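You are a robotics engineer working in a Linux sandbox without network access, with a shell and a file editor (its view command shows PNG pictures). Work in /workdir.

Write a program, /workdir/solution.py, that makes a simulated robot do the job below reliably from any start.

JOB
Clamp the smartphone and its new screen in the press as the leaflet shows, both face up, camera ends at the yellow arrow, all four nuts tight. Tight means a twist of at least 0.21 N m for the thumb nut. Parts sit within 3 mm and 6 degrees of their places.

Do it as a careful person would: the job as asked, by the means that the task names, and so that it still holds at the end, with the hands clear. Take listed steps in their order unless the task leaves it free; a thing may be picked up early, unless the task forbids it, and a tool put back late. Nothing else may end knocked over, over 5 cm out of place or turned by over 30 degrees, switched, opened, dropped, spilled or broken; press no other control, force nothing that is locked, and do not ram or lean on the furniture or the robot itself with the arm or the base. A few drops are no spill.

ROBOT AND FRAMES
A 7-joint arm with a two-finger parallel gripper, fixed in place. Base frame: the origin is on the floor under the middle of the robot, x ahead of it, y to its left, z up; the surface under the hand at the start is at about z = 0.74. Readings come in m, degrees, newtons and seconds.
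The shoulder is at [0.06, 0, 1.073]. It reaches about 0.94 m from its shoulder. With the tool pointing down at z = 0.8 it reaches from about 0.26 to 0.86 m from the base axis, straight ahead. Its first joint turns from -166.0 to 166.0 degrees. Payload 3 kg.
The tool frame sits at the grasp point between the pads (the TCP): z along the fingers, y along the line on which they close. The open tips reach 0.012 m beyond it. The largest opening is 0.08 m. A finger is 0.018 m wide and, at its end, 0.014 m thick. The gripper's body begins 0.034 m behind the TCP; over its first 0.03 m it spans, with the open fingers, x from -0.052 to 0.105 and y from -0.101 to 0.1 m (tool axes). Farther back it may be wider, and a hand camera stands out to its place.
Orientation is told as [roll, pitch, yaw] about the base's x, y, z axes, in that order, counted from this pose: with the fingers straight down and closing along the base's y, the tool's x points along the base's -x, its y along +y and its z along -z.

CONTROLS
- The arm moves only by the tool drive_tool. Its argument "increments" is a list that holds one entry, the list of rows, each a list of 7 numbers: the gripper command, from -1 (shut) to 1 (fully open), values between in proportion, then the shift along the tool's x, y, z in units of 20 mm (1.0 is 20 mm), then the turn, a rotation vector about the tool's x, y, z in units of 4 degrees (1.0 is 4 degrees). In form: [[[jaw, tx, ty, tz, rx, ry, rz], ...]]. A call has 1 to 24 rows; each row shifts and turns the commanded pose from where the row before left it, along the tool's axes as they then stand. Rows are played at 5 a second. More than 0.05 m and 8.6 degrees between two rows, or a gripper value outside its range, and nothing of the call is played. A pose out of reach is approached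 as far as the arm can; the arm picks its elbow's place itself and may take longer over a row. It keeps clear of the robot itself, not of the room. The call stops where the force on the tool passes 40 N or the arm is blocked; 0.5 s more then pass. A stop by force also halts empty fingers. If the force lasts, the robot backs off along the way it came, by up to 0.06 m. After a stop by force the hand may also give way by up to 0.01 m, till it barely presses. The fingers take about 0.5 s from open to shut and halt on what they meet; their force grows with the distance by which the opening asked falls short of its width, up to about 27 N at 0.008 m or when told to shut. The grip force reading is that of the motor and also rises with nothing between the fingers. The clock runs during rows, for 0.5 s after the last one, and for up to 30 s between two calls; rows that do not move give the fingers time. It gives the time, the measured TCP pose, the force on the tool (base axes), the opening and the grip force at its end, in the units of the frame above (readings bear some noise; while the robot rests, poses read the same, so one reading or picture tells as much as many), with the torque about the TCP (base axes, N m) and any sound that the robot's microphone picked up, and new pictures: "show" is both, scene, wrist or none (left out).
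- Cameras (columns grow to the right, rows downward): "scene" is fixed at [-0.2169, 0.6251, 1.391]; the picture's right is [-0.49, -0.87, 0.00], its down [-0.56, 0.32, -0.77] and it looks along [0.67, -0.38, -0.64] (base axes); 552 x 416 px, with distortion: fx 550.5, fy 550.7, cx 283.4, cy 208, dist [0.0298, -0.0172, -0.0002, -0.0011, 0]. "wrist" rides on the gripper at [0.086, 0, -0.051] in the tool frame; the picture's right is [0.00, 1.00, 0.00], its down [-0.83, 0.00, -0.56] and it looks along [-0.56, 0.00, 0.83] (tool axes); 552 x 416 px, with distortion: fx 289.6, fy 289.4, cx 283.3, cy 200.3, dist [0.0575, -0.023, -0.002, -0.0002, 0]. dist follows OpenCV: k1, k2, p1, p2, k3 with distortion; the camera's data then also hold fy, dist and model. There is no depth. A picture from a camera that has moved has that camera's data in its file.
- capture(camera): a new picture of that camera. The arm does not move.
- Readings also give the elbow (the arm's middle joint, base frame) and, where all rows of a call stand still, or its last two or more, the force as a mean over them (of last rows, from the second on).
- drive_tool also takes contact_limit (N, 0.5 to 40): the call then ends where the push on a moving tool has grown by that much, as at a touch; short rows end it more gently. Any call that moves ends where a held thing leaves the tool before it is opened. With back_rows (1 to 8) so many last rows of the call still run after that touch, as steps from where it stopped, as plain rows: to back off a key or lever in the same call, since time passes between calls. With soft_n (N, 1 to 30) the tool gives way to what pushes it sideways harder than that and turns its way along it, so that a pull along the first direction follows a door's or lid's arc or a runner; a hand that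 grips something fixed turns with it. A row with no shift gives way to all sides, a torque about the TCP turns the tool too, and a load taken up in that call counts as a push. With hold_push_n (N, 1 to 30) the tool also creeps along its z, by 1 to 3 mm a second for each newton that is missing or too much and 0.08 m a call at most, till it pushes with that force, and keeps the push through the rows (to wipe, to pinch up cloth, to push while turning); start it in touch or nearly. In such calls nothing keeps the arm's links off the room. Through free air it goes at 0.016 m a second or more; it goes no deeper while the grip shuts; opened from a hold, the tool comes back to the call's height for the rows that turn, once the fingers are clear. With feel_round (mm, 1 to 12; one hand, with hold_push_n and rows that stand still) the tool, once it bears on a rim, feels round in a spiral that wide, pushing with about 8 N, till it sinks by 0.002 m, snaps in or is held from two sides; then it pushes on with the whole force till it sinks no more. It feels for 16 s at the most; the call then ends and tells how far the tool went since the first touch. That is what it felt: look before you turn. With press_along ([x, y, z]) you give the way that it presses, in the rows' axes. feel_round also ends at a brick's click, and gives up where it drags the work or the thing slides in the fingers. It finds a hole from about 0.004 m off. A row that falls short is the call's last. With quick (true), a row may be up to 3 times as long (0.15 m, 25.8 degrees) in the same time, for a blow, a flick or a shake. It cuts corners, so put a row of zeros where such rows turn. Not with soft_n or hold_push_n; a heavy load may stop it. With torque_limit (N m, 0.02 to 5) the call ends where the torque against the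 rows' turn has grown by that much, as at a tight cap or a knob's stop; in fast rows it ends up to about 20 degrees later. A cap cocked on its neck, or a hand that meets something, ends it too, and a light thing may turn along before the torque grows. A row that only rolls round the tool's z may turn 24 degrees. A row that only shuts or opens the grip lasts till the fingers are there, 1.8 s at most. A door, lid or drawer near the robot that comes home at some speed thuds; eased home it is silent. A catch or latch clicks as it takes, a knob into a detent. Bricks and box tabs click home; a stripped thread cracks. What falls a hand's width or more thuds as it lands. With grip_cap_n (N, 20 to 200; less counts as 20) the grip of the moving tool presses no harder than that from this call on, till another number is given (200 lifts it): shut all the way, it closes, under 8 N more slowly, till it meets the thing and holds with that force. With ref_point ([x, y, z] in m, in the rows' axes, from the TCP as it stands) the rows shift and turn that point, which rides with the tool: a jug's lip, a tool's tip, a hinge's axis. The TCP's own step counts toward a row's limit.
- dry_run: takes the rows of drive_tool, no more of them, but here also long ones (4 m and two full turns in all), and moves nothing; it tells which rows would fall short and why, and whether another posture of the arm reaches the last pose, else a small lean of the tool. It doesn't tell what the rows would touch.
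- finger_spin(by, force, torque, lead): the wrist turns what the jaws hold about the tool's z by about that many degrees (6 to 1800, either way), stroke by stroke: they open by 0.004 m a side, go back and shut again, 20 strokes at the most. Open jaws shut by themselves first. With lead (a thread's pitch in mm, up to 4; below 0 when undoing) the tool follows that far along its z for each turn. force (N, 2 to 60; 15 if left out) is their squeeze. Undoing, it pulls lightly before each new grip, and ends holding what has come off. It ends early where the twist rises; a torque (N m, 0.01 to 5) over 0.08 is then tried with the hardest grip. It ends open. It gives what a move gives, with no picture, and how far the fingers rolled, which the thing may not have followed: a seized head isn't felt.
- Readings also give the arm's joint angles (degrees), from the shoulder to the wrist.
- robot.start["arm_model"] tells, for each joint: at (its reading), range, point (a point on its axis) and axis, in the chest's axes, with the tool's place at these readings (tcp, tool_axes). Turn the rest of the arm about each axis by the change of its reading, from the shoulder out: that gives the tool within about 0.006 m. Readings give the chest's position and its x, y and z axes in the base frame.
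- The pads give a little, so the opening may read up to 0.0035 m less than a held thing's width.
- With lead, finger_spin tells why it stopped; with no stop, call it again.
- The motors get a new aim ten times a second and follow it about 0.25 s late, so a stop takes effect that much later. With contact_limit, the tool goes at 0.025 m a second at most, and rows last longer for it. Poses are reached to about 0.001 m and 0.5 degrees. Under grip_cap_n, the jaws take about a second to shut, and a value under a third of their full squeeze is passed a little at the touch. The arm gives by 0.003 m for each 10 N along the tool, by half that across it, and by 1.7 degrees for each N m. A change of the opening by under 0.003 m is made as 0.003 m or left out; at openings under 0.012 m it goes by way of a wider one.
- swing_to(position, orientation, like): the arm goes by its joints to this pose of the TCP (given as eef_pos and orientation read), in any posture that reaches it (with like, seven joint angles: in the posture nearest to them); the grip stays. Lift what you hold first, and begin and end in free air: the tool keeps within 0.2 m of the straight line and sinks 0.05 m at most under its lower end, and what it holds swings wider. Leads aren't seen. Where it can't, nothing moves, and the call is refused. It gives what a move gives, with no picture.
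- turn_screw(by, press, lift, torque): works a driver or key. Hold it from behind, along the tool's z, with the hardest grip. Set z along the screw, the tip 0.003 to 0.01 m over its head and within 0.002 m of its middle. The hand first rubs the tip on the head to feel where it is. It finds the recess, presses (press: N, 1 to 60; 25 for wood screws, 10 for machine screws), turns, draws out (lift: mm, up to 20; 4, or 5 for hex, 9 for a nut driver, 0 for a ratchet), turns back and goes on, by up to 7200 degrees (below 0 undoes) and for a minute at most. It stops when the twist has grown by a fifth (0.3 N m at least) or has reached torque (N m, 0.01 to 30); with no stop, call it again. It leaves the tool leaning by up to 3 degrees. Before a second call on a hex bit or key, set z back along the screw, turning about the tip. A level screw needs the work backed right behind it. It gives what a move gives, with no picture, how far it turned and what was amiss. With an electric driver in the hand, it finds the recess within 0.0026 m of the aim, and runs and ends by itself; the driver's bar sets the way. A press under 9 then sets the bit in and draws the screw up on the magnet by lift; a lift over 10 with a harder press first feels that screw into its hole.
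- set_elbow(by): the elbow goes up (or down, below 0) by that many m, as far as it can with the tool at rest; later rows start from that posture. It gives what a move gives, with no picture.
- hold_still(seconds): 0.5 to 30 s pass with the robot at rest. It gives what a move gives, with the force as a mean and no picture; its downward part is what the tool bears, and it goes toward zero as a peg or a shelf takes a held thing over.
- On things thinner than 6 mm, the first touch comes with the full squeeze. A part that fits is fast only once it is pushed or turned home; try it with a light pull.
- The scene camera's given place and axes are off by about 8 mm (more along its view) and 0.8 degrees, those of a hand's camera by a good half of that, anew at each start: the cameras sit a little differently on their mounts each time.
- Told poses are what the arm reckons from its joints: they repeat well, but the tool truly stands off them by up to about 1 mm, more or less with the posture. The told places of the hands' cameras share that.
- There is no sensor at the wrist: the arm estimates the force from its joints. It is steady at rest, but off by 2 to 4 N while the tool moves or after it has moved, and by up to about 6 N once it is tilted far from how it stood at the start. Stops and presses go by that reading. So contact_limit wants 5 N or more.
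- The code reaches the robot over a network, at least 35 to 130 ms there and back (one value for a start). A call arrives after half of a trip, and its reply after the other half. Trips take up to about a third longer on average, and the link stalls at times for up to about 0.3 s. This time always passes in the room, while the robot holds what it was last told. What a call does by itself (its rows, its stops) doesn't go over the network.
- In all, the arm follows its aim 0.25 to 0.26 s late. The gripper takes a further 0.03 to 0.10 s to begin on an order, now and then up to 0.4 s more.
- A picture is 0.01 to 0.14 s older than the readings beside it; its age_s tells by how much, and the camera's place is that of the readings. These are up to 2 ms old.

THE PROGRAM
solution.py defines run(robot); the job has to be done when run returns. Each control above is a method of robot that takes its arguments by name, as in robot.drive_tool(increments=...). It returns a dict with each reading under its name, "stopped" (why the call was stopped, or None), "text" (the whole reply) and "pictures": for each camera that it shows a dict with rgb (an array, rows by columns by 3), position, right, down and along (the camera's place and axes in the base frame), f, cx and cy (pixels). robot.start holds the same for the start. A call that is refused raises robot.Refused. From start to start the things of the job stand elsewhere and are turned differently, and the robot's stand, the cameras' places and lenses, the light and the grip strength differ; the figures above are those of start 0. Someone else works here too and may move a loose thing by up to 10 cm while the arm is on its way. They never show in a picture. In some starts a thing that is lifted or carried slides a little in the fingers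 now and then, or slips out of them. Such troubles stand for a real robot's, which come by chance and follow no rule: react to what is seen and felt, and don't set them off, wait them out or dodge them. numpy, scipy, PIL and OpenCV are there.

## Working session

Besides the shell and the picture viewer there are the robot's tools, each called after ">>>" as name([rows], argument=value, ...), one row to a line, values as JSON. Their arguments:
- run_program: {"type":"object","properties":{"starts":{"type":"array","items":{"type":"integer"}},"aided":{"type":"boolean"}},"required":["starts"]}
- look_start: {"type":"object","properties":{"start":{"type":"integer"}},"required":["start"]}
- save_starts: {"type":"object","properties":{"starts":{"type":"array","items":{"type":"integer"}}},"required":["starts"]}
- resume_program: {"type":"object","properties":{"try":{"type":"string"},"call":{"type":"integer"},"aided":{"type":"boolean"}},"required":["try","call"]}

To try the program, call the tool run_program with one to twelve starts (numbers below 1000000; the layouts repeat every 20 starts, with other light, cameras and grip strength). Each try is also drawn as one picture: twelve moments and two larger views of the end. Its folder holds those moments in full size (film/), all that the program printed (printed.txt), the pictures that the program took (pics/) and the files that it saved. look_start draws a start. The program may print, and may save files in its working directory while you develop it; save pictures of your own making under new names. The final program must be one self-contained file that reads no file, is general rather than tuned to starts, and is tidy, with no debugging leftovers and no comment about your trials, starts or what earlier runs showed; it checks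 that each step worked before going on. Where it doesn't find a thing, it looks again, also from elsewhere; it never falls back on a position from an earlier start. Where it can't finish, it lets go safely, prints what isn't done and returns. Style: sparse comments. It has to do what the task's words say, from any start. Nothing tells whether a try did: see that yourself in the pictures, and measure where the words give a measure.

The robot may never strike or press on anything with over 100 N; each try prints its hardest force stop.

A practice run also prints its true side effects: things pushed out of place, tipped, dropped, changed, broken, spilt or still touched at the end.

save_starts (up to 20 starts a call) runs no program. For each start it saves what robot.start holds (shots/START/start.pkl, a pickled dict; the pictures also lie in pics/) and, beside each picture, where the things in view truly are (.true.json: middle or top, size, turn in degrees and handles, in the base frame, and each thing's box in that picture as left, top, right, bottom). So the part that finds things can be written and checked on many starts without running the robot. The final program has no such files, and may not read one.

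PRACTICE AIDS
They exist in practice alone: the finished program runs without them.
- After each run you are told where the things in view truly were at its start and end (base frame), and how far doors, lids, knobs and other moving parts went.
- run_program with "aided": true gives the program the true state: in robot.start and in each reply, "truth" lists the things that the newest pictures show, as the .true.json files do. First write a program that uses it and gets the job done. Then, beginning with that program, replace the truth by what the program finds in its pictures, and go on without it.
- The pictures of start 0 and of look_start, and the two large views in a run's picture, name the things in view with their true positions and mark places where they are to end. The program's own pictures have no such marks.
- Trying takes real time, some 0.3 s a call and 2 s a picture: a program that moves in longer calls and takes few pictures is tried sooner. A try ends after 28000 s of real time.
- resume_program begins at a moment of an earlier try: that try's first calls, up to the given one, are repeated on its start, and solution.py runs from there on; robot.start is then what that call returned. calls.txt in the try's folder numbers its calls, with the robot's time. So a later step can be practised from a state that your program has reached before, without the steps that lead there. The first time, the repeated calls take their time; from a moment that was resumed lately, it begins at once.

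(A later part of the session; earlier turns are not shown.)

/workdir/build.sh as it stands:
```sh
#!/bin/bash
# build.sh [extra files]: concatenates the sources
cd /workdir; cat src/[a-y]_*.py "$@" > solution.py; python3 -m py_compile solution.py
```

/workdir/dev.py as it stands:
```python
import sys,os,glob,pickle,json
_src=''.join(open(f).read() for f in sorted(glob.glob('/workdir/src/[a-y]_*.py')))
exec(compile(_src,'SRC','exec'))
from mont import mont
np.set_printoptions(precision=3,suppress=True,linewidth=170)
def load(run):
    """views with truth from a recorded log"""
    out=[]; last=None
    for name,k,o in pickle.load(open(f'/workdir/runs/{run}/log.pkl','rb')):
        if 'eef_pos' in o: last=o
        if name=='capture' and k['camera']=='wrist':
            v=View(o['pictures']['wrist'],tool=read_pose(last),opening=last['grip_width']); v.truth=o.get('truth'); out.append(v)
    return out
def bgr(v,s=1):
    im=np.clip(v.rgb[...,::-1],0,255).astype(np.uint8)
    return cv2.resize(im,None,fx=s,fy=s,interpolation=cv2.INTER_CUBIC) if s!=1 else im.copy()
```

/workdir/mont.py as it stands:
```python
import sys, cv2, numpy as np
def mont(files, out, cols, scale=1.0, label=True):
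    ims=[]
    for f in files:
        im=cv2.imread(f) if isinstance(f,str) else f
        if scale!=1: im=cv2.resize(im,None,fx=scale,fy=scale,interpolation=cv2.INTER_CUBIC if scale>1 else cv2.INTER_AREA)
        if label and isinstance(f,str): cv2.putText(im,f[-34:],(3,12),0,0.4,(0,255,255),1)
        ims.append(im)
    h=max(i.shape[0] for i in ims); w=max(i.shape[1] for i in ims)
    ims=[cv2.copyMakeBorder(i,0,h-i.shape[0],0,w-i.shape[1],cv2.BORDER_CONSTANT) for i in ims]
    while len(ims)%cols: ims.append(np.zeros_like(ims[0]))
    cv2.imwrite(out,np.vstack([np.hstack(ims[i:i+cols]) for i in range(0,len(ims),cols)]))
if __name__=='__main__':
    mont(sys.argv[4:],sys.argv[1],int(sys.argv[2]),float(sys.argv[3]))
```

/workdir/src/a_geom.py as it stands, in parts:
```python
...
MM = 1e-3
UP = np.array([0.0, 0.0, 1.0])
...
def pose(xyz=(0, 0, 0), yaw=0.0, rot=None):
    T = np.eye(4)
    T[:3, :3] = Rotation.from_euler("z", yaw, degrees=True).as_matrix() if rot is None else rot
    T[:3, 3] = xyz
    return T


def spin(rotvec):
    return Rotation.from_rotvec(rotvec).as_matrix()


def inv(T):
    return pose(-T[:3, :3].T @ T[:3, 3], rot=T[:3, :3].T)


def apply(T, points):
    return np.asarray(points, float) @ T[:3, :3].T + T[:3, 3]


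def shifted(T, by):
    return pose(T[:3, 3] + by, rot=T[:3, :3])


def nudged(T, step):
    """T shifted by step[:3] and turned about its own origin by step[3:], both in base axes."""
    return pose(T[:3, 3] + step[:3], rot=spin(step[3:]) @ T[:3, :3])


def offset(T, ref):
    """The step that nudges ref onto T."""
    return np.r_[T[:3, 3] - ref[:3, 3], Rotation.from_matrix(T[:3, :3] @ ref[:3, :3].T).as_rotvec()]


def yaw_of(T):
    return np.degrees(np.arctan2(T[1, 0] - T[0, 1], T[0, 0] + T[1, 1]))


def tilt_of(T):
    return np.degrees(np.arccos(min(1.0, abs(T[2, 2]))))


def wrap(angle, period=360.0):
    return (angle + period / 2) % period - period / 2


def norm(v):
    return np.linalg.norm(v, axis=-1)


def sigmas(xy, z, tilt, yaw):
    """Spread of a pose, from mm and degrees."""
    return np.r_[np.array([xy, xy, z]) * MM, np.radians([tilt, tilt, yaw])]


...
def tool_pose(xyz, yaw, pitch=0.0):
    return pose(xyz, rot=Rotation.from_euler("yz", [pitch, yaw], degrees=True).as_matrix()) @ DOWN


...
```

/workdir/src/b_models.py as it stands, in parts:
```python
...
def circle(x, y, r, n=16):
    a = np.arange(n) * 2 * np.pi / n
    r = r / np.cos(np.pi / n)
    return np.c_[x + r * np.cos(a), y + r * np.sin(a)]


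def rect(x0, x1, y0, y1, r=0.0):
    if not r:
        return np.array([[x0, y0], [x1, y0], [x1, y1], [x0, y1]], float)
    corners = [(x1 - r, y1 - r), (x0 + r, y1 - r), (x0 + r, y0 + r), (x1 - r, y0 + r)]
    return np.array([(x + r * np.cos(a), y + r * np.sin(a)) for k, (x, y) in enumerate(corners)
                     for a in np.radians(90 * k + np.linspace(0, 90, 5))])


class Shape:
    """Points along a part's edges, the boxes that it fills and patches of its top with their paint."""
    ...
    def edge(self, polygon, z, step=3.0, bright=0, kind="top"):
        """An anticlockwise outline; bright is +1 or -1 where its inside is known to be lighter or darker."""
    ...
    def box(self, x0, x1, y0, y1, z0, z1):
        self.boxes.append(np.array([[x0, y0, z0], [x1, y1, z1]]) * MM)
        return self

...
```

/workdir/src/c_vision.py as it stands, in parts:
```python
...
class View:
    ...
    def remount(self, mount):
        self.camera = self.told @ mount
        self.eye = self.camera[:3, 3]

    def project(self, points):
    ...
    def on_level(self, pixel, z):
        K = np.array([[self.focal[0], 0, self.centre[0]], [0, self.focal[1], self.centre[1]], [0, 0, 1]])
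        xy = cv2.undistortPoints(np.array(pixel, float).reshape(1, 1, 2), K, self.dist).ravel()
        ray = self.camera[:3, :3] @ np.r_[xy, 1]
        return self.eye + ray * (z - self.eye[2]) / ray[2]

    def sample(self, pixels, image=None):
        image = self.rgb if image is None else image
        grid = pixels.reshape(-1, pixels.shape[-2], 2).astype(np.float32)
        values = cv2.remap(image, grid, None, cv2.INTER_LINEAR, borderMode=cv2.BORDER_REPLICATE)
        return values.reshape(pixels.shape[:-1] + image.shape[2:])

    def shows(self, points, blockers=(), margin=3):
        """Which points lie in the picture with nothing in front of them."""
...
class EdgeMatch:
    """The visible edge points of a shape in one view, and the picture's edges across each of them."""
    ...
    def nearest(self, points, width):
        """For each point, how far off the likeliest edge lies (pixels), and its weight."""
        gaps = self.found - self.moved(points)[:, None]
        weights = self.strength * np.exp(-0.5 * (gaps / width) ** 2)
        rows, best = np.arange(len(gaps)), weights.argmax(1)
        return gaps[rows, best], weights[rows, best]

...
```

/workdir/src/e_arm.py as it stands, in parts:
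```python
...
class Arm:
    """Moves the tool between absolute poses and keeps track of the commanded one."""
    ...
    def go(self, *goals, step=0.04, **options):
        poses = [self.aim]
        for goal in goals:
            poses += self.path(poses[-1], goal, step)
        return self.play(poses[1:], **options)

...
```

View /workdir/v/a.png

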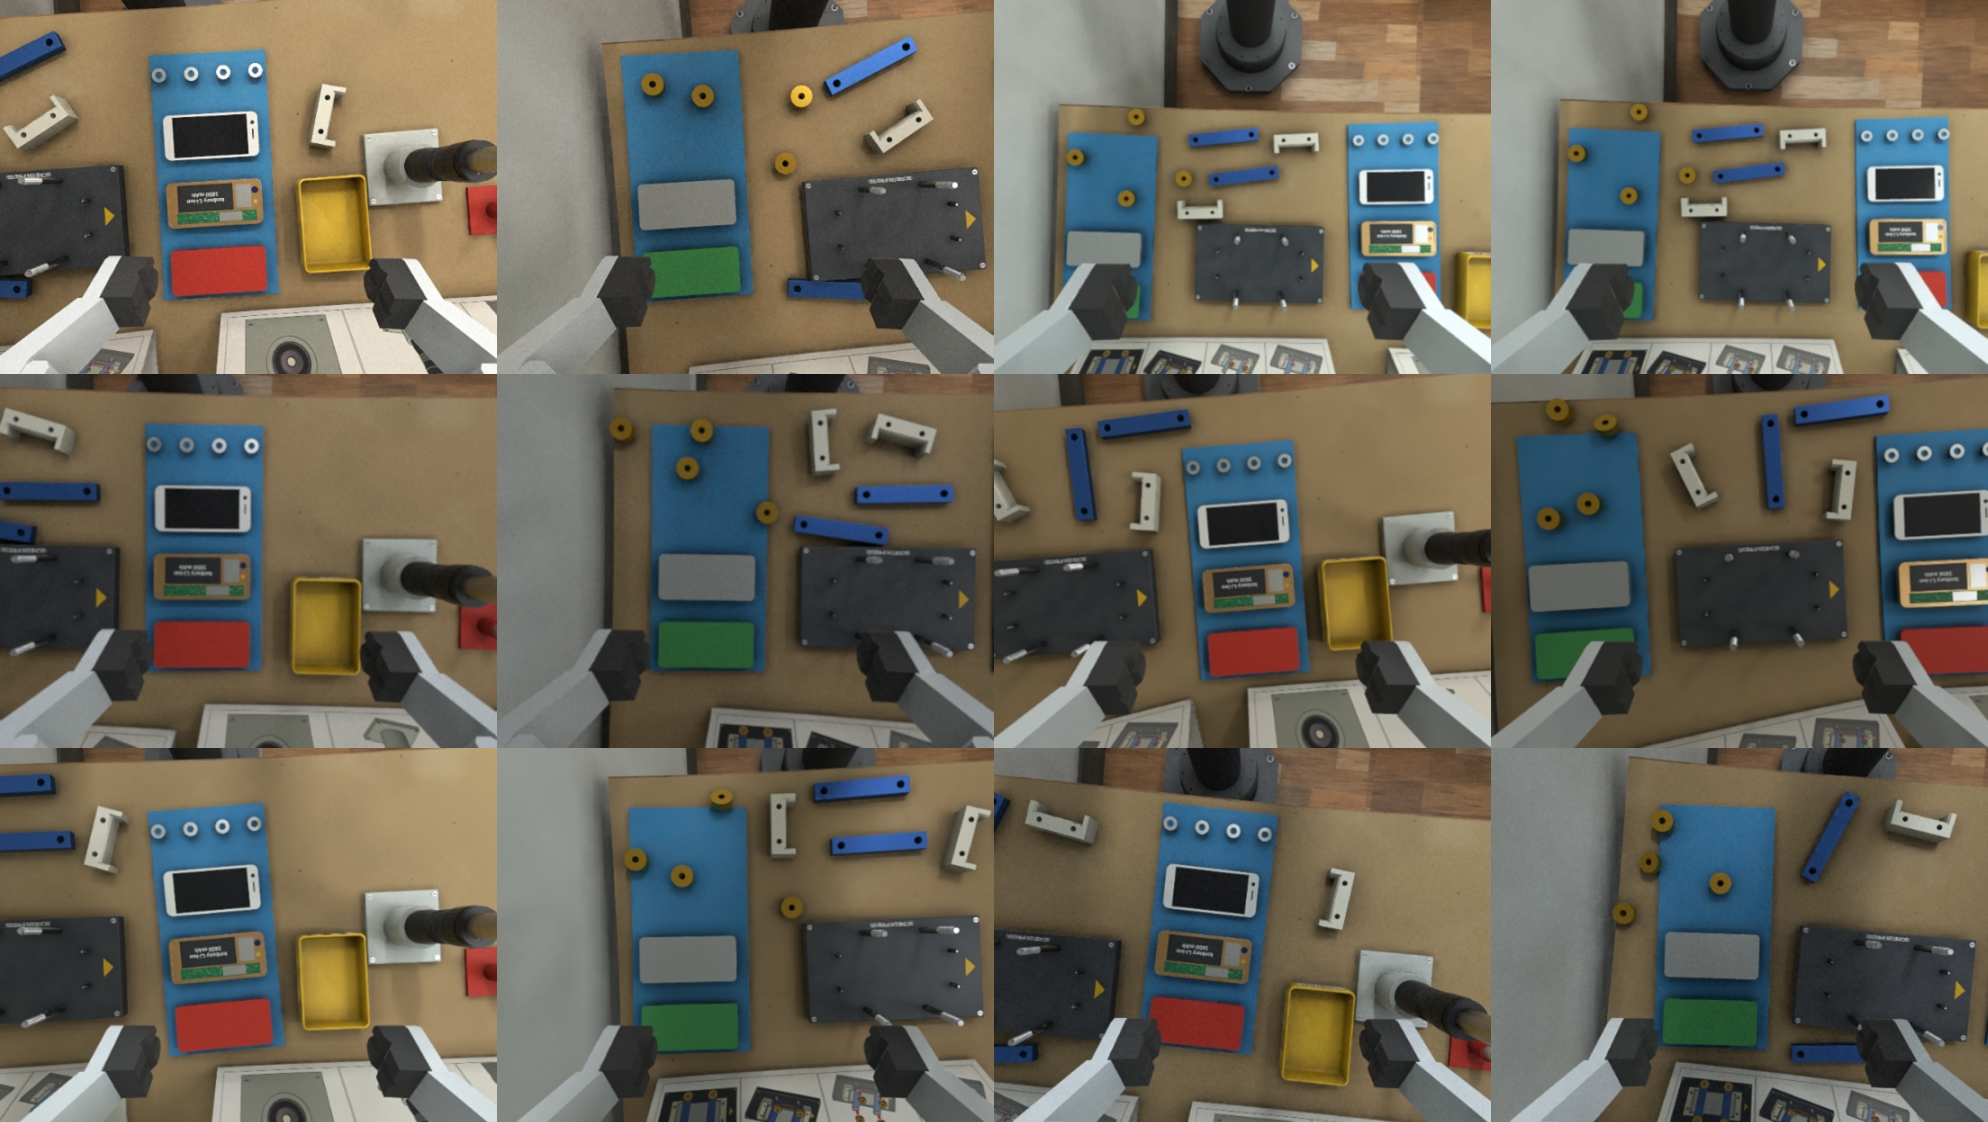

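```bash
cd /workdir; cat >> src/b_models.py <<'E'

STUDS = [(-38, -50), (38, 50), (-38, 50), (38, -50)]
STUD_TOP, PIN_TOP, PLATE = 56 * MM, 12 * MM, 16 * MM


def press_shape():
    plate = rect(-111.7, 111.7, -65.7, 65.7)
    s = Shape(0, plate, 360).edge(plate, -0.55, 6).box(-112, 112, -66, 66, -16, -0.5)
    s.edge(np.array([[-103.2, 0], [-90.8, -12.6], [-90.8, 12.6]]), 0.7, 2, 1)
    for x, y in STUDS:
        i, j = np.sign([x, y])
        s.edge(circle(106 * i, 60 * j, 3.3, 10), 1.2, 9, 1)
        s.edge(circle(x, y, 3.5, 10), 55.9, 9).box(x - 4.3, x + 4.3, y - 4.3, y + 4.3, 0, 55.7)
        s.edge(circle(72 * i, 22 * j, 1.1, 6), 12.3, 9, 1)
        s.box(72 * i - 3, 72 * i + 3, 22 * j - 3, 22 * j + 3, 0, 11.5)
    return s.patch("grey", (-60, 60, -30, 30)).patch("gold", (-96, -93, -3, 3))


def fence_shape():
    top = np.array([[-10, -38.1], [21.3, -38.1], [21.3, -32.1], [7, -32.1],
                    [7, 32.1], [21.3, 32.1], [21.3, 38.1], [-10, 38.1]])
    s = Shape(20, top, 360).edge(top, 20, 2.6)
    s.edges = s.edges[np.abs(s.edges[:, 0] - 7 * MM) > 0.1 * MM]
    s.edge(rect(-10, 21.3, -38.1, 38.1), 0.3, 5, kind="foot")
    s.edges = s.edges[(s.edges[:, 0] < 21 * MM) | (s.edges[:, 2] > 10 * MM)]
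    s.box(-10, 8.5, -38, 38, 0, 20).box(8, 21.3, 30.5, 38, 0, 20).box(8, 21.3, -38, -30.5, 0, 20)
    for y in (-22, 22):
        s.edge(circle(0, y, 3.1, 12), 20, 9, -1)
    return s.patch("pale", (-6, 2, -14, 14), (-6, 2, 29, 34), (-6, 2, -34, -29))


def bar_shape():
    top = rect(-10.9, 10.9, -61.9, 61.9)
    s = Shape(10, top, 180).edge(top, 10).edge(top, 0.5, 6, kind="foot").box(-11, 11, -62, 62, 0, 10)
    for y in (-50, 50):
        s.edge(circle(0, y, 4.75, 12), 10, 9, -1)
    return s.patch("blue", (-6, 6, -40, 40))


def sheet_shape(height, corner=6.0, period=180):
    top = rect(-62.2, 62.2, -29.7, 29.7, corner)
    s = Shape(height, top, period).edge(top, height, 4).box(-60, 60, -27.5, 27.5, 0, height)
    return s.edge(top, 0.3, 8, kind="foot") if height > 3 else s


def phone_shape():
    s = sheet_shape(7, 8.2, 360).edge(rect(-23.9, 48.2, -25.7, 9.4), 6.7, 4, -1)
    s.edge(rect(-53.6, 50.1, 10.9, 24.7), 6.7, 5).edge(circle(-52.9, -15.1, 4.45, 12), 6.7, 9, -1)
    return s.patch("green", (0, 45, 14, 21)).patch("grey", (-18, 42, -22, -18), (-18, 42, 3, 6))


def screen_shape():
    s = sheet_shape(2, 8.2, 360).edge(rect(-49.8, 49.8, -26.3, 26.3), 2, 4, -1)
    s.edge(circle(-55.2, -15, 2.25, 12), 2, 9, -1).edge(rect(-56.1, -54.3, -6.3, 6.3), 2, 1.5, -1)
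    return s.patch("pale", (53, 59, -18, 18), (-59, -53, 11, 21))


def ring_shape(height, outer, inner, paint):
    s = Shape(height, circle(0, 0, outer), 0).edge(circle(0, 0, outer, 32), height, 9)
    s.edge(circle(0, 0, inner, 16), height, 9, -1)
    s.box(-0.9 * outer, 0.9 * outer, -0.45 * outer, 0.45 * outer, 0, height)
    s.box(-0.45 * outer, 0.45 * outer, -0.9 * outer, 0.9 * outer, 0, height)
    s.box(-0.7 * outer, 0.7 * outer, -0.7 * outer, 0.7 * outer, 0, height)
    if height > 3:
        s.edge(circle(0, 0, outer, 20), 0.3, 9, kind="foot")
    s.patches[paint] = np.c_[circle(0, 0, (outer + inner) / 2), np.full(16, height)] * MM
    return s


FACE = (-55, 55, -22, 22)
PRESS = press_shape()
SHAPES = {
    "fence": fence_shape(),
    "red pad": sheet_shape(4).patch("red", FACE),
    "phone": phone_shape(),
    "screen": screen_shape(),
    "green pad": sheet_shape(4).patch("green", FACE),
    "block": sheet_shape(8).patch("even", FACE),
    "bar": bar_shape(),
    "washer": ring_shape(2, 9.15, 4.25, "pale"),
    "nut": ring_shape(14, 14.1, 4.05, "gold"),
}


def painted(paint, rgb):
    r, g, b = np.moveaxis(rgb + 4, -1, 0)
    most, least = rgb.max(-1) + 4, rgb.min(-1) + 4
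    if paint == "even":
        return (least > 0.68 * most) & (most > 65) & (np.abs(np.log(most / np.median(most))) < 0.45)
    return {
        "red": (r > 1.5 * g) & (r > 1.5 * b),
        "green": (g > 1.15 * r) & (g > 1.1 * b),
        "blue": (b > 1.25 * r) & (b > 1.1 * g),
        "gold": (r > 1.9 * b) & (g > 1.6 * b) & (r > 0.95 * g) | (g > 235) & (b < 0.8 * g),
        "pale": (least > 0.62 * most) & (most > 65),
        "grey": least > 0.62 * most,
        "wood": (r > 1.02 * g) & (r < 1.5 * g) & (r > 1.25 * b) & (r < 2.6 * b),
    }[paint]

E
cat >> src/c_vision.py <<'E'

class Fit:
    """The pose that lays a shape's edges on those of some views, starting from guess (known to within spread)."""

    def __init__(self, shape, guess, views, spread, blockers=(), reach=6):
        self.shape, self.views = shape, views
        T, prior = guess, np.diag(spread ** -2.0)
        for width in (w for w in (8, 6, 4, 2.8, 2, 1.4, 1, 0.7) if w <= 0.7 * reach):
            matches = [EdgeMatch(v, shape, T, max(3, 1.6 * width), blockers) for v in views]
            slopes = np.vstack([m.slopes(T) for m in matches])
            noise = max(0.8, width)
            for _ in range(3):
                gaps, weights = np.hstack([m.nearest(apply(T, m.local), width) for m in matches])
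                self.information = slopes.T * weights @ slopes / noise ** 2
                pull = slopes.T @ (weights * gaps) / noise ** 2 - prior @ offset(T, guess)
                T = nudged(T, np.linalg.solve(self.information + prior, pull))
        self.pose, self.count = T, len(weights)
        self.spread = np.sqrt(np.diag(np.linalg.inv(self.information + prior)))
        supports, self.shown = [], 0.0
        for m in matches:
            top = shape.edges[m.index, 13] > 0
            self.shown = max(self.shown, top.sum() / shape.edges[:, 13].sum())
            if top.sum() > 8:
                supports.append(m.nearest(apply(T, m.local), 1.0)[1][top].mean())
        self.support = min(supports, default=0.0)
        self.paint = max(paint_match(shape, T, v, blockers) for v in views)

    @property
    def good(self):
        return self.support > 0.55 and self.paint > 0.6

    def __repr__(self):
        return f"<{np.round(self.pose[:3, 3] * 1e3, 1)} yaw {yaw_of(self.pose):.1f} tilt {tilt_of(self.pose):.1f} sup {self.support:.2f} shown {self.shown:.2f} paint {self.paint:.2f}>"  # DEV


def paint_match(shape, T, view, blockers=()):
    shares = []
    for paint, patch in shape.patches.items():
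        points = apply(T, patch)
        points = points[view.shows(points, blockers)]
        if len(points) >= 4:
            shares.append(painted(paint, view.sample(view.project(points))).mean())
    return min(shares, default=0.0)


def plan_view(view, frame, half, cell, blockers=()):
    """The picture laid onto the xy plane of frame, and which of its cells are in sight."""
    xs, ys = (np.arange(-round(h / cell), round(h / cell) + 1) * cell for h in half)
    points = apply(frame, np.stack([*np.meshgrid(xs, ys), np.zeros((len(ys), len(xs)))], -1))
    pixel = norm(frame[:3, 3] - view.eye) / view.focal[0]
    image = cv2.GaussianBlur(view.rgb, (0, 0), 0.45 * cell / pixel) if cell > 1.3 * pixel else view.rgb
    coarse = view.shows(points[::3, ::3], blockers, 1).astype(np.uint8)
    seen = np.repeat(np.repeat(coarse, 3, 0), 3, 1)[:len(ys), :len(xs)] > 0
    return view.sample(view.project(points), image), seen


def search(shape, view, level, half, blockers=(), most=4, cell=None):
    """Likely poses of a shape whose top lies in the xy plane of level, within half of its origin."""
    cell = cell or max(1.0 * MM, shape.radius / 40)
    r = int(shape.radius / cell) + 2
    image, seen = plan_view(view, level, np.add(half, r * cell), cell, blockers)
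    image = cv2.GaussianBlur(image, (0, 0), 0.7)
    gx, gy = (cv2.Sobel(image, -1, *d) / (8 * (image.mean(-1, keepdims=True) + 50)) for d in ((1, 0), (0, 1)))
    field = np.dstack([(gx * gx - gy * gy).mean(-1), (2 * gx * gy).mean(-1)])
    field *= (seen / ((gx * gx + gy * gy).mean(-1) + 0.025 ** 2))[..., None]
    edges = shape.edges[(shape.edges[:, 13] > 0) & (np.abs(shape.edges[:, 2] - shape.height) < 2 * MM)]
    turns = np.arange(0, max(shape.period, 1), 5 if shape.radius < 0.05 else 4)
    scores = []
    for turn in turns:
        at = np.round(apply(pose(yaw=turn), edges[:, :3])[:, :2] / cell).astype(int) + r
        angle = 2 * (np.arctan2(edges[:, 7], edges[:, 6]) + np.radians(turn))
        template = np.zeros((2 * r + 1, 2 * r + 1, 2), np.float32)
        np.add.at(template, (at[:, 1], at[:, 0]), np.c_[np.cos(angle), np.sin(angle)] / len(edges))
        scores.append(cv2.matchTemplate(field.astype(np.float32), template, cv2.TM_CCORR))
    best, which = np.max(scores, 0), np.argmax(scores, 0)
    rows, cols = np.nonzero((best > 0.3) & (best == cv2.dilate(best, np.ones((7, 7)))))
    found = []
    for k in np.argsort(-best[rows, cols])[:60]:
        xy = (np.array([cols[k], rows[k]]) - (np.array(best.shape[::-1]) - 1) / 2) * cell
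        for flip in (0, 180) if shape.period == 360 else (0,):
            T = level @ pose([*xy, -shape.height], turns[which[rows[k], cols[k]]] + flip)
            if paint_match(shape, T, view, blockers) > 0.5:
                found.append(T)
        if len(found) >= most:
            break
    return found


def distinct(fits, apart):
    kept = []
    for fit in sorted(fits, key=lambda f: -f.support * np.sqrt(f.shown)):
        if fit.good and all(norm(middle(fit.shape, fit.pose) - middle(k.shape, k.pose)) > apart for k in kept):
            kept.append(fit)
    return kept


def middle(shape, T):
    return apply(T, [*(shape.outline.min(0) + shape.outline.max(0)) / 2, shape.height / 2])


def calibrate(fits, press):
    """The camera's true seat on the hand and the press's pose, from sightings of the press."""
    sightings = []
    for fit in fits:
        view = fit.views[0]
        cover = np.linalg.inv(fit.information + np.eye(6)) + np.diag(sigmas(0.3, 0.3, 0.05, 0.05) ** 2)
        sightings.append((view.told, fit.relative, np.linalg.inv(np.linalg.cholesky(cover))))

    def unpack(x):
        return nudged(np.eye(4), x[:6]), pose(x[6:9], np.degrees(x[9]))

    def errors(x):
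        mount, T = unpack(x)
        return np.concatenate([white @ offset(told @ mount @ relative, T) for told, relative, white in sightings]
                              + [x[:6] / sigmas(3, 5, 0.5, 0.5)])

    start = np.r_[np.zeros(6), press[:3, 3], np.radians(yaw_of(press))]
    return unpack(least_squares(errors, start, x_scale=1e-3, loss="soft_l1", f_scale=2).x)

E
cat > t2.py <<'E'
from dev import *
import time
NAME={'end fence':'fence','red silicone pad':'red pad','open smartphone':'phone','new screen':'screen','green foam pad':'green pad','pressure block':'block','clamp bar':'bar','washer':'washer','thumb nut':'nut'}
TOP={'fence':20,'red pad':15,'phone':18,'screen':13,'green pad':15,'block':19,'bar':10,'washer':13,'nut':16}
def calib(V):
    c=V[0].on_level(V[0].centre,.756)
    F=distinct([Fit(PRESS,T,[V[0]],sigmas(5,6,.5,3)) for T in search(PRESS,V[0],pose(c),(.3,.3))],.05)
    press=F[0].pose; fits=[]; mount=np.eye(4)
    for v in [V[0]]+V[3:]:
        v.remount(mount); f=Fit(PRESS,press,[v],sigmas(4,5,.6,1),reach=9); f.relative=inv(v.camera)@f.pose
        if f.good: fits.append(f); mount,press=calibrate(fits,press)
        else: print('  bad',f)
    for v in V: v.remount(mount)
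    return mount,press,fits
if __name__=='__main__':
  for s in (22,24,27,29,32,35):
    V=load(f'006_start{s}'); t=time.time()
    mount,press,fits=calib(V)
    print(s,offset(mount,np.eye(4))*1e3,press[:3,3],round(yaw_of(press),2),[round(float(f.support),2) for f in fits],np.array([norm(offset(f.views[0].camera@f.relative,press)[:3])*1e3 for f in fits]),round(time.time()-t,1))
    truth={}
    for v in V:
        for x in v.truth: truth[tuple(x['centre'])]=x
    t=time.time(); out=[]
    for k,sh in SHAPES.items():
        fs=[]
        for v in V[1:3]:
            lv=press@pose([*apply(inv(press),v.eye)[:2],TOP[k]*MM-PLATE])
            fs+=[Fit(sh,T,[v],sigmas(4,3,3,4),reach=4) for T in search(sh,v,lv,(.3,.25),most=8)]
        for f in distinct(fs,.015):
            m=middle(sh,f.pose); c=min((x for x in truth.values() if NAME[x['name']]==k),key=lambda x:norm(m-x['centre']))
            e=(m-c['centre'])*1e3
            out.append(f"{k[:3]} {norm(e[:2]):.0f}/{e[2]:.0f} s{f.support:.2f}"+(f" y{wrap(yaw_of(f.pose)-c['yaw']):.0f}" if sh.period==360 else '')+(f" @{np.round(apply(inv(press),m)[:2],2)}" if norm(e)>6 else ''))
    print('   ',len(out),round(time.time()-t,1),' | '.join(out))
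E
python3 t2.py
```

```text
22 [-3.641  4.092  0.703 -5.807  4.832 -8.134] [0.447 0.426 0.756] -45.1 [0.88, 0.93, 0.94, 0.93, 0.92, 0.93] [1.66  0.138 0.285 0.278 0.182 0.227] 0.7
    29 10.0 fen 0/-0 s0.97 y180 | fen 1/0 s0.93 y-180 | red 0/-1 s0.98 | red 15/-0 s0.71 @[-0.25  0.08] | pho 0/1 s0.95 y0 | scr 0/-0 s0.91 y0 | gre 1/-1 s0.98 | gre 16/0 s0.81 @[0.25 0.04] | blo 0/0 s0.99 | blo 16/1 s0.71 @[ 0.25 -0.05] | blo 26/2 s0.66 @[ 0.29 -0.05] | blo 189/6 s0.63 @[ 0.08 -0.  ] | bar 1/-3 s0.98 | bar 0/-0 s0.97 | bar 15/-3 s0.73 @[ 0.02 -0.21] | bar 17/-3 s0.65 @[-0.   -0.22] | bar 283/1 s0.61 @[-0.22 -0.05] | bar 303/-3 s0.61 @[-0.22  0.04] | bar 332/-4 s0.60 @[-0.25  0.04] | bar 296/1 s0.59 @[-0.24 -0.05] | was 0/0 s1.00 | was 1/0 s0.99 | was 0/1 s0.97 | was 1/1 s0.96 | was 143/-0 s0.63 @[-0.03 -0.15] | nut 66/-2 s0.98 @[ 0.3  -0.21] | nut 0/-1 s0.98 | nut 1/1 s0.96 | nut 2/3 s0.96
24 [ 0.823  4.782  7.252  2.269 -6.341  4.639] [0.518 0.567 0.756] -44.91 [0.82, 0.82, 0.87, 0.93, 0.85, 0.86] [2.749 0.346 0.368 0.276 0.286 0.106] 0.6
    22 9.8 fen 1/-1 s0.88 y179 | fen 0/4 s0.82 y179 | fen 227/1 s0.65 y-3 @[-0.23 -0.06] | pho 1/0 s0.91 y1 | scr 1/1 s0.84 y0 | blo 0/-0 s0.98 | blo 454/-2 s0.73 @[-0.09 -0.29] | blo 487/-2 s0.60 @[-0.13 -0.29] | blo 350/-0 s0.55 @[-0.08 -0.01] | blo 20/0 s0.63 @[ 0.25 -0.02] | bar 0/-1 s0.93 | bar 1/-0 s0.93 | bar 15/1 s0.67 @[ 0.05 -0.22] | bar 15/-0 s0.65 @[ 0.08 -0.22] | bar 14/2 s0.64 @[ 0.02 -0.15] | was 0/0 s0.97 | was 1/1 s0.97 | was 1/0 s0.96 | nut 124/-3 s0.95 @[ 0.22 -0.25] | nut 2/-2 s0.95 | nut 1/-1 s0.93 | nut 1/1 s0.91
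27 [ -2.051   4.583   1.328  -3.118   6.999 -10.715] [0.446 0.425 0.756] -44.8 [0.73, 0.78, 0.87, 0.83, 0.78, 0.77] [1.008 0.247 0.263 0.448 0.194 0.272] 0.6
    29 9.8 fen 1/1 s0.88 y-179 | fen 1/1 s0.88 y180 | red 1/0 s0.95 | red 17/0 s0.70 @[-0.24  0.06] | pho 1/1 s0.90 y0 | pho 16/1 s0.64 y-0 @[-0.24 -0.03] | scr 1/1 s0.79 y0 | gre 1/-0 s0.98 | gre 17/-0 s0.70 @[0.22 0.07] | blo 1/2 s0.99 | blo 272/0 s0.88 @[0.06 0.18] | blo 211/1 s0.76 @[0.17 0.18] | blo 590/3 s0.71 @[-0.32  0.16] | blo 560/1 s0.64 @[-0.29  0.16] | bar 2/3 s0.91 | bar 1/4 s0.87 | bar 13/-1 s0.68 @[-0.04 -0.14] | bar 17/5 s0.65 @[ 0.07 -0.09] | bar 254/-5 s0.63 @[-0.22  0.02] | bar 202/6 s0.61 @[-0.21 -0.07] | bar 227/6 s0.59 @[-0.24 -0.07] | was 1/1 s0.97 | was 1/1 s0.97 | was 0/1 s0.92 | was 1/2 s0.87 | nut 1/-0 s0.90 | nut 99/-3 s0.89 @[ 0.35 -0.21] | nut 0/-0 s0.89 | nut 1/1 s0.88
29 [-1.441  0.912  2.754 -5.444  3.22   1.48 ] [ 0.717 -0.115  0.756] -90.1 [0.81, 0.82, 0.86, 0.83, 0.83, 0.77] [0.108 0.253 0.187 0.186 0.214 0.244] 0.6
    23 9.7 fen 1/1 s0.90 y-180 | fen 0/0 s0.88 y180 | fen 314/-0 s0.59 y-89 @[-0.1   0.18] | red 1/1 s0.97 | pho 0/1 s0.93 y-0 | scr 0/1 s0.86 y-0 | gre 2/-0 s0.98 | blo 0/1 s0.99 | blo 21/2 s0.66 @[ 0.21 -0.02] | blo 557/1 s0.55 @[-0.29  0.16] | blo 538/-0 s0.60 @[-0.26  0.2 ] | bar 1/-1 s0.95 | bar 1/-1 s0.95 | bar 17/-1 s0.65 @[-0.14 -0.24] | bar 16/-0 s0.65 @[-0.1  -0.24] | bar 294/4 s0.56 @[-0.22  0.04] | was 0/-0 s0.98 | was 0/-0 s0.98 | was 0/-1 s0.97 | was 1/0 s0.96 | nut 2/-2 s0.97 | nut 1/-1 s0.95 | nut 63/-2 s0.95 @[ 0.25 -0.25]
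32 [-4.577 -2.913  1.221 -3.606  4.933 -1.84 ] [0.553 0.391 0.756] -44.92 [0.89, 0.89, 0.9, 0.95, 0.91, 0.88] [0.261 0.249 0.235 0.161 0.201 0.405] 0.6
    26 9.8 fen 1/1 s0.95 y-180 | fen 0/0 s0.91 y-180 | red 1/-1 s0.98 | red 16/-1 s0.70 @[-0.26  0.08] | pho 1/1 s0.94 y-0 | scr 1/-0 s0.90 y-0 | gre 2/-1 s0.98 | gre 16/-1 s0.81 @[0.25 0.06] | blo 1/1 s0.99 | blo 16/2 s0.70 @[ 0.25 -0.03] | blo 25/3 s0.64 @[ 0.29 -0.03] | blo 212/1 s0.57 @[0.15 0.15] | bar 0/0 s0.97 | bar 0/-1 s0.97 | bar 16/1 s0.68 @[ 0.02 -0.17] | bar 16/-0 s0.64 @[-0.01 -0.17] | bar 16/-1 s0.64 @[ 0.01 -0.24] | was 0/1 s0.99 | was 0/0 s0.99 | was 0/1 s0.97 | was 1/1 s0.96 | was 495/1 s0.69 @[0.18 0.18] | was 408/-1 s0.59 @[0.07 0.16] | nut 0/-0 s0.97 | nut 63/-2 s0.96 @[ 0.33 -0.16] | nut 1/1 s0.96
35 [-4.33  -1.953 -3.408 -5.275 -6.085 -1.434] [0.553 0.389 0.756] -44.98 [0.86, 0.87, 0.87, 0.94, 0.89, 0.87] [1.76  0.401 0.515 0.162 0.338 0.238] 0.6
    30 9.7 fen 1/-0 s0.96 y-180 | fen 1/1 s0.92 y-180 | fen 19/2 s0.58 y-180 @[-0.38 -0.15] | fen 471/-1 s0.55 y88 @[0.25 0.17] | red 2/-1 s0.97 | red 14/-2 s0.78 @[-0.24  0.04] | red 35/1 s0.57 @[-0.19  0.03] | pho 1/1 s0.95 y-0 | scr 1/0 s0.91 y-0 | gre 1/-1 s0.97 | blo 2/0 s0.98 | blo 217/-0 s0.75 @[0.1  0.16] | blo 349/-0 s0.97 @[ 0.01 -0.29] | blo 369/1 s0.80 @[-0.02 -0.29] | blo 686/1 s0.69 @[-0.46 -0.02] | bar 1/1 s0.98 | bar 1/-0 s0.97 | bar 16/1 s0.74 @[ 0.09 -0.17] | bar 16/1 s0.64 @[ 0.08 -0.2 ] | bar 281/2 s0.55 @[-0.21 -0.  ] | was 1/0 s0.98 | was 1/0 s0.98 | was 1/0 s0.98 | was 2/1 s0.95 | was 502/0 s0.63 @[0.12 0.18] | was 437/0 s0.56 @[0.01 0.17] | nut 1/1 s0.97 | nut 1/-1 s0.96 | nut 2/-2 s0.94 | nut 57/-3 s0.72 @[ 0.32 -0.13]
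```

```bash
cd /workdir; cat > x_probe.py <<'E'
def run(robot):
    a=Arm(robot); F=pose([.446,.425,0],-45)
    a.go(tool_pose(apply(F,[.15,-.15,.98]),-45))
    for yaw,pitch,z in ((-45,0,.80),(-45,-10,.80),(-45,-20,.82),(-45,-30,.84),(-45,-45,.86),(-15,0,.8),(45,0,.8),(135,0,.8),(135,20,.8),(135,40,.8),(135,60,.83)):
        a.go(tool_pose(apply(F,[.2,-.15,.9]),yaw,pitch),tool_pose(apply(F,[.24,-.15,z]),yaw,pitch))
        a.go(tool_pose(apply(F,[.40,-.15,z]),yaw,pitch),step=.01,contact_limit=6)
        print(yaw,pitch,np.round(apply(inv(F),a.pose[:3,3])*1e3,1),a.force,(a.stopped or '')[:40])
        if pitch==0 and yaw in(-45,45): robot.capture(camera='scene')
        a.go(tool_pose(apply(F,[.2,-.15,.88]),yaw,pitch))
    a.go(tool_pose([.5,.2,.9],110))
    def reach(T):
        W=T[:3,3]-.207*T[:3,2]-a.shoulder; al=W@T[:3,2]; return np.hypot(al,np.sqrt(W@W-al*al)-.088)
    for r,roll in ((.79,0),(.795,0),(.80,0),(.805,0),(.82,6),(.826,6),(.89,30),(.90,30)):
        T=pose(a.shoulder*[1,1,0]+[r*np.cos(.35),r*np.sin(.35),.763],rot=spin(np.radians(roll)*np.array([np.sin(.35),-np.cos(.35),0]))@tool_pose((0,0,0),110)[:3,:3])
        s=offset(inv(a.aim)@T,np.eye(4))
        o=robot.dry_run(increments=[[[1,*(s[:3]/.02).tolist(),*(np.degrees(s[3:])/4).tolist()]]])
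        print(r,roll,round(reach(T),4),o['text'][:110].replace('\n',' '))
    print(o)
E
./build.sh x_probe.py
```

```text
(no output)
```

>>> run_program(starts=[27], aided=true)

```text
start 27: the program ran to its end; ended at 101 s after 45 calls; force stops 2, the hardest at 40 N; side effects: none; picture: runs/007_start27/film.png
truly, at the start (base frame, m): end fence middle [0.289, 0.286, 0.75], turned -150.0 degrees; end fence middle [0.364, 0.223, 0.75], turned -40.0 degrees; red silicone pad middle [0.329, 0.628, 0.753], turned -44.0 degrees; open smartphone middle [0.267, 0.564, 0.754], turned -44.0 degrees; new screen middle [0.205, 0.501, 0.752], turned -44.0 degrees; green foam pad middle [0.66, 0.306, 0.753], turned -45.0 degrees; pressure block middle [0.597, 0.243, 0.755], turned -45.0 degrees; clamp bar middle [0.426, 0.322, 0.745], turned 37.0 degrees; clamp bar middle [0.334, 0.346, 0.745], turned 46.0 degrees; washer middle [0.102, 0.486, 0.752], turned -44.0 degrees; washer middle [0.132, 0.457, 0.752], turned -44.0 degrees; washer middle [0.162, 0.427, 0.752], turned -44.0 degrees; washer middle [0.192, 0.398, 0.752], turned -44.0 degrees; thumb nut middle [0.481, 0.237, 0.751], turned -125.0 degrees; thumb nut middle [0.516, 0.125, 0.751], turned -33.0 degrees; thumb nut middle [0.469, 0.103, 0.751], turned -55.0 degrees
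truly, at the end (base frame, m): end fence middle [0.289, 0.286, 0.75], turned -150.0 degrees; end fence middle [0.364, 0.223, 0.75], turned -40.0 degrees; red silicone pad middle [0.329, 0.628, 0.753], turned -44.0 degrees; open smartphone middle [0.267, 0.564, 0.754], turned -44.0 degrees; new screen middle [0.205, 0.501, 0.752], turned -44.0 degrees; green foam pad middle [0.66, 0.306, 0.753], turned -45.0 degrees; pressure block middle [0.597, 0.243, 0.755], turned -45.0 degrees; clamp bar middle [0.426, 0.322, 0.745], turned 37.0 degrees; clamp bar middle [0.334, 0.346, 0.745], turned 46.0 degrees; washer middle [0.102, 0.486, 0.752], turned -44.0 degrees; washer middle [0.132, 0.457, 0.752], turned -44.0 degrees; washer middle [0.162, 0.427, 0.752], turned -44.0 degrees; washer middle [0.192, 0.398, 0.752], turned -44.0 degrees; thumb nut middle [0.481, 0.237, 0.751], turned -125.0 degrees; thumb nut middle [0.516, 0.125, 0.751], turned -33.0 degrees; thumb nut middle [0.469, 0.103, 0.751], turned -55.0 degrees
degrees; no clear posture reaches the last pose from here)', 'would fall short': 'row 1 (row 1: the arm is stretched; short by 0.025 m and 2.0 degrees; no clear posture reaches the last pose from here)', 'truth': [{'name': 'end fence', 'centre': [0.289, 0.286, 0.75], 'size': [0.031, 0.076, 0.02], 'yaw': -150.0, 'tilt': 0, 'foot_top_z': [0.74, 0.76]}, {'name': 'end fence', 'centre': [0.364, 0.223, 0.75], 'size': [0.031, 0.076, 0.02], 'yaw': -40.0, 'tilt': 0, 'foot_top_z': [0.74, 0.76]}, {'name': 'red silicone pad', 'centre': [0.329, 0.628, 0.753], 'size': [0.124, 0.059, 0.004], 'yaw': -44.0, 'tilt': 0, 'foot_top_z': [0.751, 0.755]}, {'name': 'open smartphone', 'centre': [0.267, 0.564, 0.754], 'size': [0.124, 0.059, 0.007], 'yaw': -44.0, 'tilt': 0, 'foot_top_z':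 [0.751, 0.758]}, {'name': 'new screen', 'centre': [0.205, 0.501, 0.752], 'size': [0.124, 0.059, 0.002], 'yaw': -44.0, 'tilt': 0, 'foot_top_z': [0.751, 0.753]}, {'name': 'green foam pad', 'centre': [0.66, 0.306, 0.753], 'size': [0.124, 0.059, 0.004], 'yaw': -45.0, 'tilt': 0, 'foot_top_z': [0.751, 0.755]}, {'name': 'pressure block', 'centre': [0.597, 0.243, 0.755], 'size': [0.124, 0.059, 0.008], 'yaw': -45.0, 'tilt': 0, 'foot_top_z': [0.751, 0.759]}, {'name': 'clamp bar', 'centre': [0.426, 0.322, 0.745], 'size': [0.022, 0.124, 0.01], 'yaw': 37.0, 'tilt': 0, 'foot_top_z': [0.74, 0.75]}, {'name': 'clamp bar', 'centre': [0.334, 0.346, 0.745], 'size': [0.022, 0.124, 0.01], 'yaw': 46.0, 'tilt': 0, 'foot_top_z': [0.74, 0.75]}, {'name': 'washer', 'centre': [0.102, 0.486, 0.752], 'size': [0.018, 0.017, 0.002], 'yaw': -44.0, 'tilt': 0, 'foot_top_z': [0.751, 0.753]}, {'name': 'washer', 'centre': [0.132, 0.457, 0.752], 'size': [0.018, 0.017, 0.002], 'yaw': -44.0, 'tilt': 0, 'foot_top_z': [0.751, 0.753]}, {'name': 'washer', 'centre': [0.162, 0.427, 0.752], 'size': [0.018, 0.017, 0.002], 'yaw': -44.0, 'tilt': 0, 'foot_top_z': [0.751, 0.753]}, {'name': 'washer', 'centre': [0.192, 0.398, 0.752], 'size': [0.018, 0.017, 0.002], 'yaw': -44.0, 'tilt': 0, 'foot_top_z': [0.751, 0.753]}, {'name': 'thumb nut', 'centre': [0.481, 0.237, 0.751], 'size': [0.028, 0.028, 0.014], 'yaw': -125.0, 'tilt': 0, 'foot_top_z': [0.744, 0.758]}, {'name': 'thumb nut', 'centre': [0.516, 0.125, 0.751], 'size': [0.028, 0.028, 0.014], 'yaw': -33.0, 'tilt': 0, 'foot_top_z': [0.744, 0.758]}, {'name': 'thumb nut', 'centre': [0.469, 0.103, 0.751], 'size': [0.028, 0.028, 0.014], 'yaw': -55.0, 'tilt': 0, 'foot_top_z': [0.744, 0.758]}], 'pictures': {}}
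```

```bash
cd /workdir; head -19 runs/007_start27/printed.txt | cut -c1-170; python3 mont.py v/a.png 2 1.5 $(ls runs/007_start27/pics/*scene.png | tail -2)
```

```text
-45 0 [ 333.2 -150.5  800.3] [-0.9  0.8 -0.1] stopped in row 12: the force on the tool
-45 -10 [ 341.2 -150.3  800.4] [-0.4  0.5 -1. ] stopped in row 12: the force on the tool
-45 -20 [ 351.9 -150.2  820.2] [-1.3 -0.3  0.8] stopped in row 14: the force on the tool
-45 -30 [ 362.4 -149.6  840.4] [ 0.1 -1.1  0.5] stopped in row 15: the force on the tool
-45 -45 [ 369.7 -150.3  860.3] [ 1.2 -1.2  0.1] stopped in row 15: the force on the tool
-15 0 [ 317.1 -149.6  799.8] [-1.3 -0.8 -0.6] stopped in row 10: the force on the tool
45 0 [ 284.4 -150.   800.9] [-1.8  0.5 -0.5] stopped in row 7: the force on the tool 
135 0 [ 276.2 -149.8  800.1] [-2.7  0.4 -0.4] stopped in row 5: the force on the tool 
135 20 [ 305.5 -150.1  799.5] [-0.1 -0.4  0.3] stopped in row 9: the force on the tool 
135 40 [ 343.4 -149.5  800.5] [ 0.7 -1.5  0.6] stopped in row 13: the force on the tool
135 60 [ 369.7 -149.8  829.5] [ 0.5 -2.4  0.6] stopped in row 16: the force on the tool
0.79 0 0.7095 every row is in reach
0.795 0 0.7145 every row is in reach
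0.8 0 0.7194 every row is in reach
0.805 0 0.7244 would fall short: row 1 (row 1: the arm is stretched; short by 0.006 m and 0.0 degrees; no clear posture reach
0.82 6 0.7198 every row is in reach
0.826 6 0.7257 would fall short: row 1 (row 1: the arm is stretched; short by 0.008 m and 0.0 degrees; no clear posture reach
0.89 30 0.7315 would fall short: row 1 (row 1: the arm is stretched; short by 0.014 m and 1.0 degrees; no clear posture reach
0.9 30 0.7412 would fall short: row 1 (row 1: the arm is stretched; short by 0.025 m and 2.0 degrees; no clear posture reach
```

View /workdir/v/a.png

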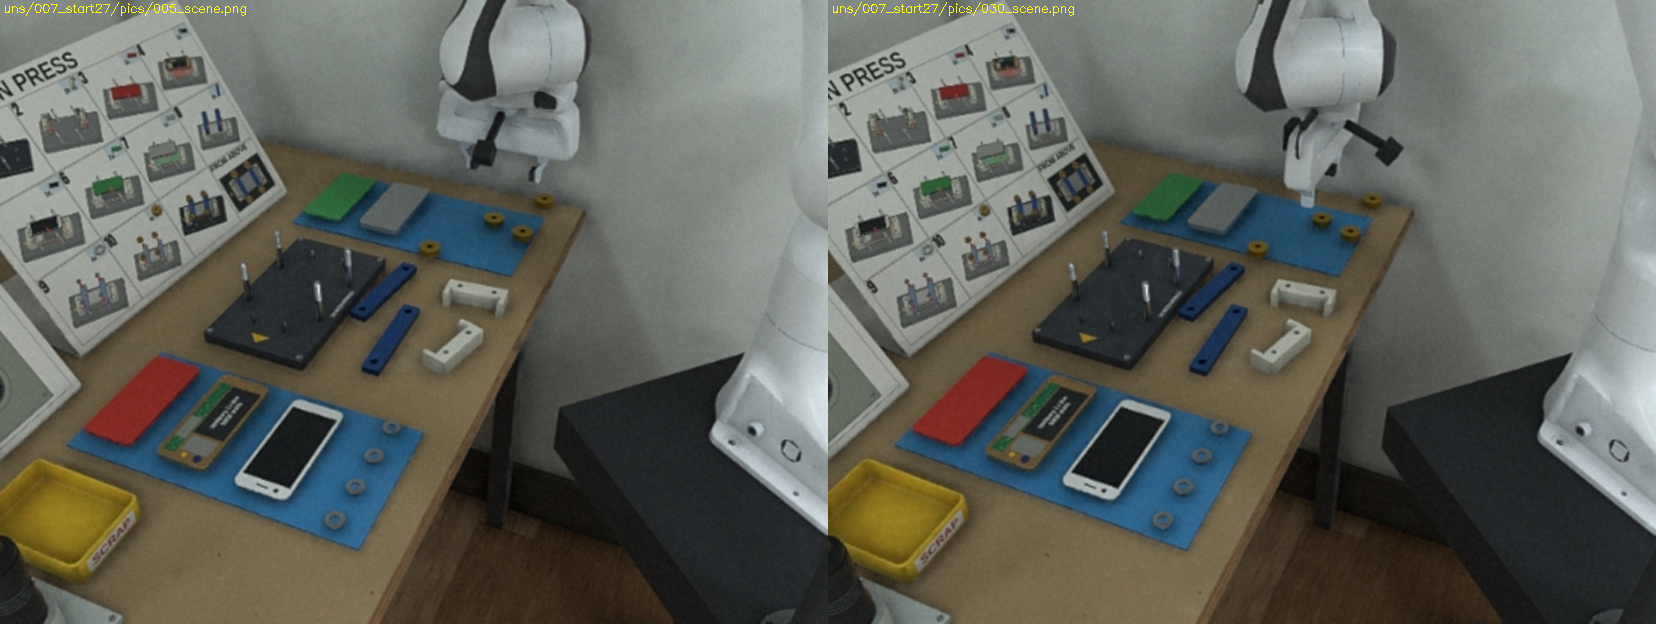

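```bash
cd /workdir; cat > t3.py <<'E'
from t2 import *
def cloud(V,F):
    sift=cv2.SIFT_create(contrastThreshold=.02); K=[sift.detectAndCompute(cv2.cvtColor(bgr(v),cv2.COLOR_BGR2GRAY),None) for v in V]; P=[]
    for i in range(len(V)):
        for j in range(i):
            if norm(V[i].eye-V[j].eye)<.05: continue
            for a,b in cv2.BFMatcher().knnMatch(K[i][1],K[j][1],k=2):
                if a.distance<.7*b.distance:
                    A=np.zeros((3,3));c=np.zeros(3);ob=[(V[i],K[i][0][a.queryIdx].pt),(V[j],K[j][0][a.trainIdx].pt)];rs=[]
                    for v,uv in ob:
                        r=v.on_level(uv,0)-v.eye; r/=norm(r); rs.append(r); M=np.eye(3)-np.outer(r,r); A+=M;c+=M@v.eye
                    if rs[0]@rs[1]>.985: continue
                    p=np.linalg.solve(A,c)
                    if max(norm(v.project(p)-uv) for v,uv in ob)<1: P.append(p)
    return apply(inv(F),P)
def plane(P):
    best=None; rng=np.random.default_rng(0); A=np.c_[P[:,0],P[:,2],np.ones(len(P))]
    for _ in range(500):
        i=rng.choice(len(P),3,replace=False); c=np.linalg.lstsq(A[i],P[i,1],rcond=None)[0]; k=np.abs(A@c-P[:,1])<.002
        if best is None or k.sum()>best.sum(): best=k
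    return np.linalg.lstsq(A[best],P[best,1],rcond=None)[0],best.sum(),P[best,2].max()
for s in (22,27,29,32,35):
    V=load(f'006_start{s}'); m,press,_=calib(V); P=cloud(V,shifted(press,-UP*PLATE))
    P=P[(P[:,1]>.12)&(P[:,2]>.005)]
    print(s,[plane(Q) for Q in (P[P[:,0]>-.19],P[P[:,0]<-.22]) if len(Q)>5])
E
python3 t3.py
```

```text
22 [(array([0.023, 0.572, 0.158]), np.int64(156), np.float64(0.07724057013051133))]
27 [(array([-0.06 ,  0.578,  0.164]), np.int64(131), np.float64(0.08567265014141934))]
29 [(array([0.158, 0.579, 0.171]), np.int64(195), np.float64(0.10782668343899593))]
32 [(array([0.019, 0.582, 0.123]), np.int64(445), np.float64(0.09408736448550992))]
35 [(array([-0.018,  0.576,  0.136]), np.int64(309), np.float64(0.09389699378292116))]
```

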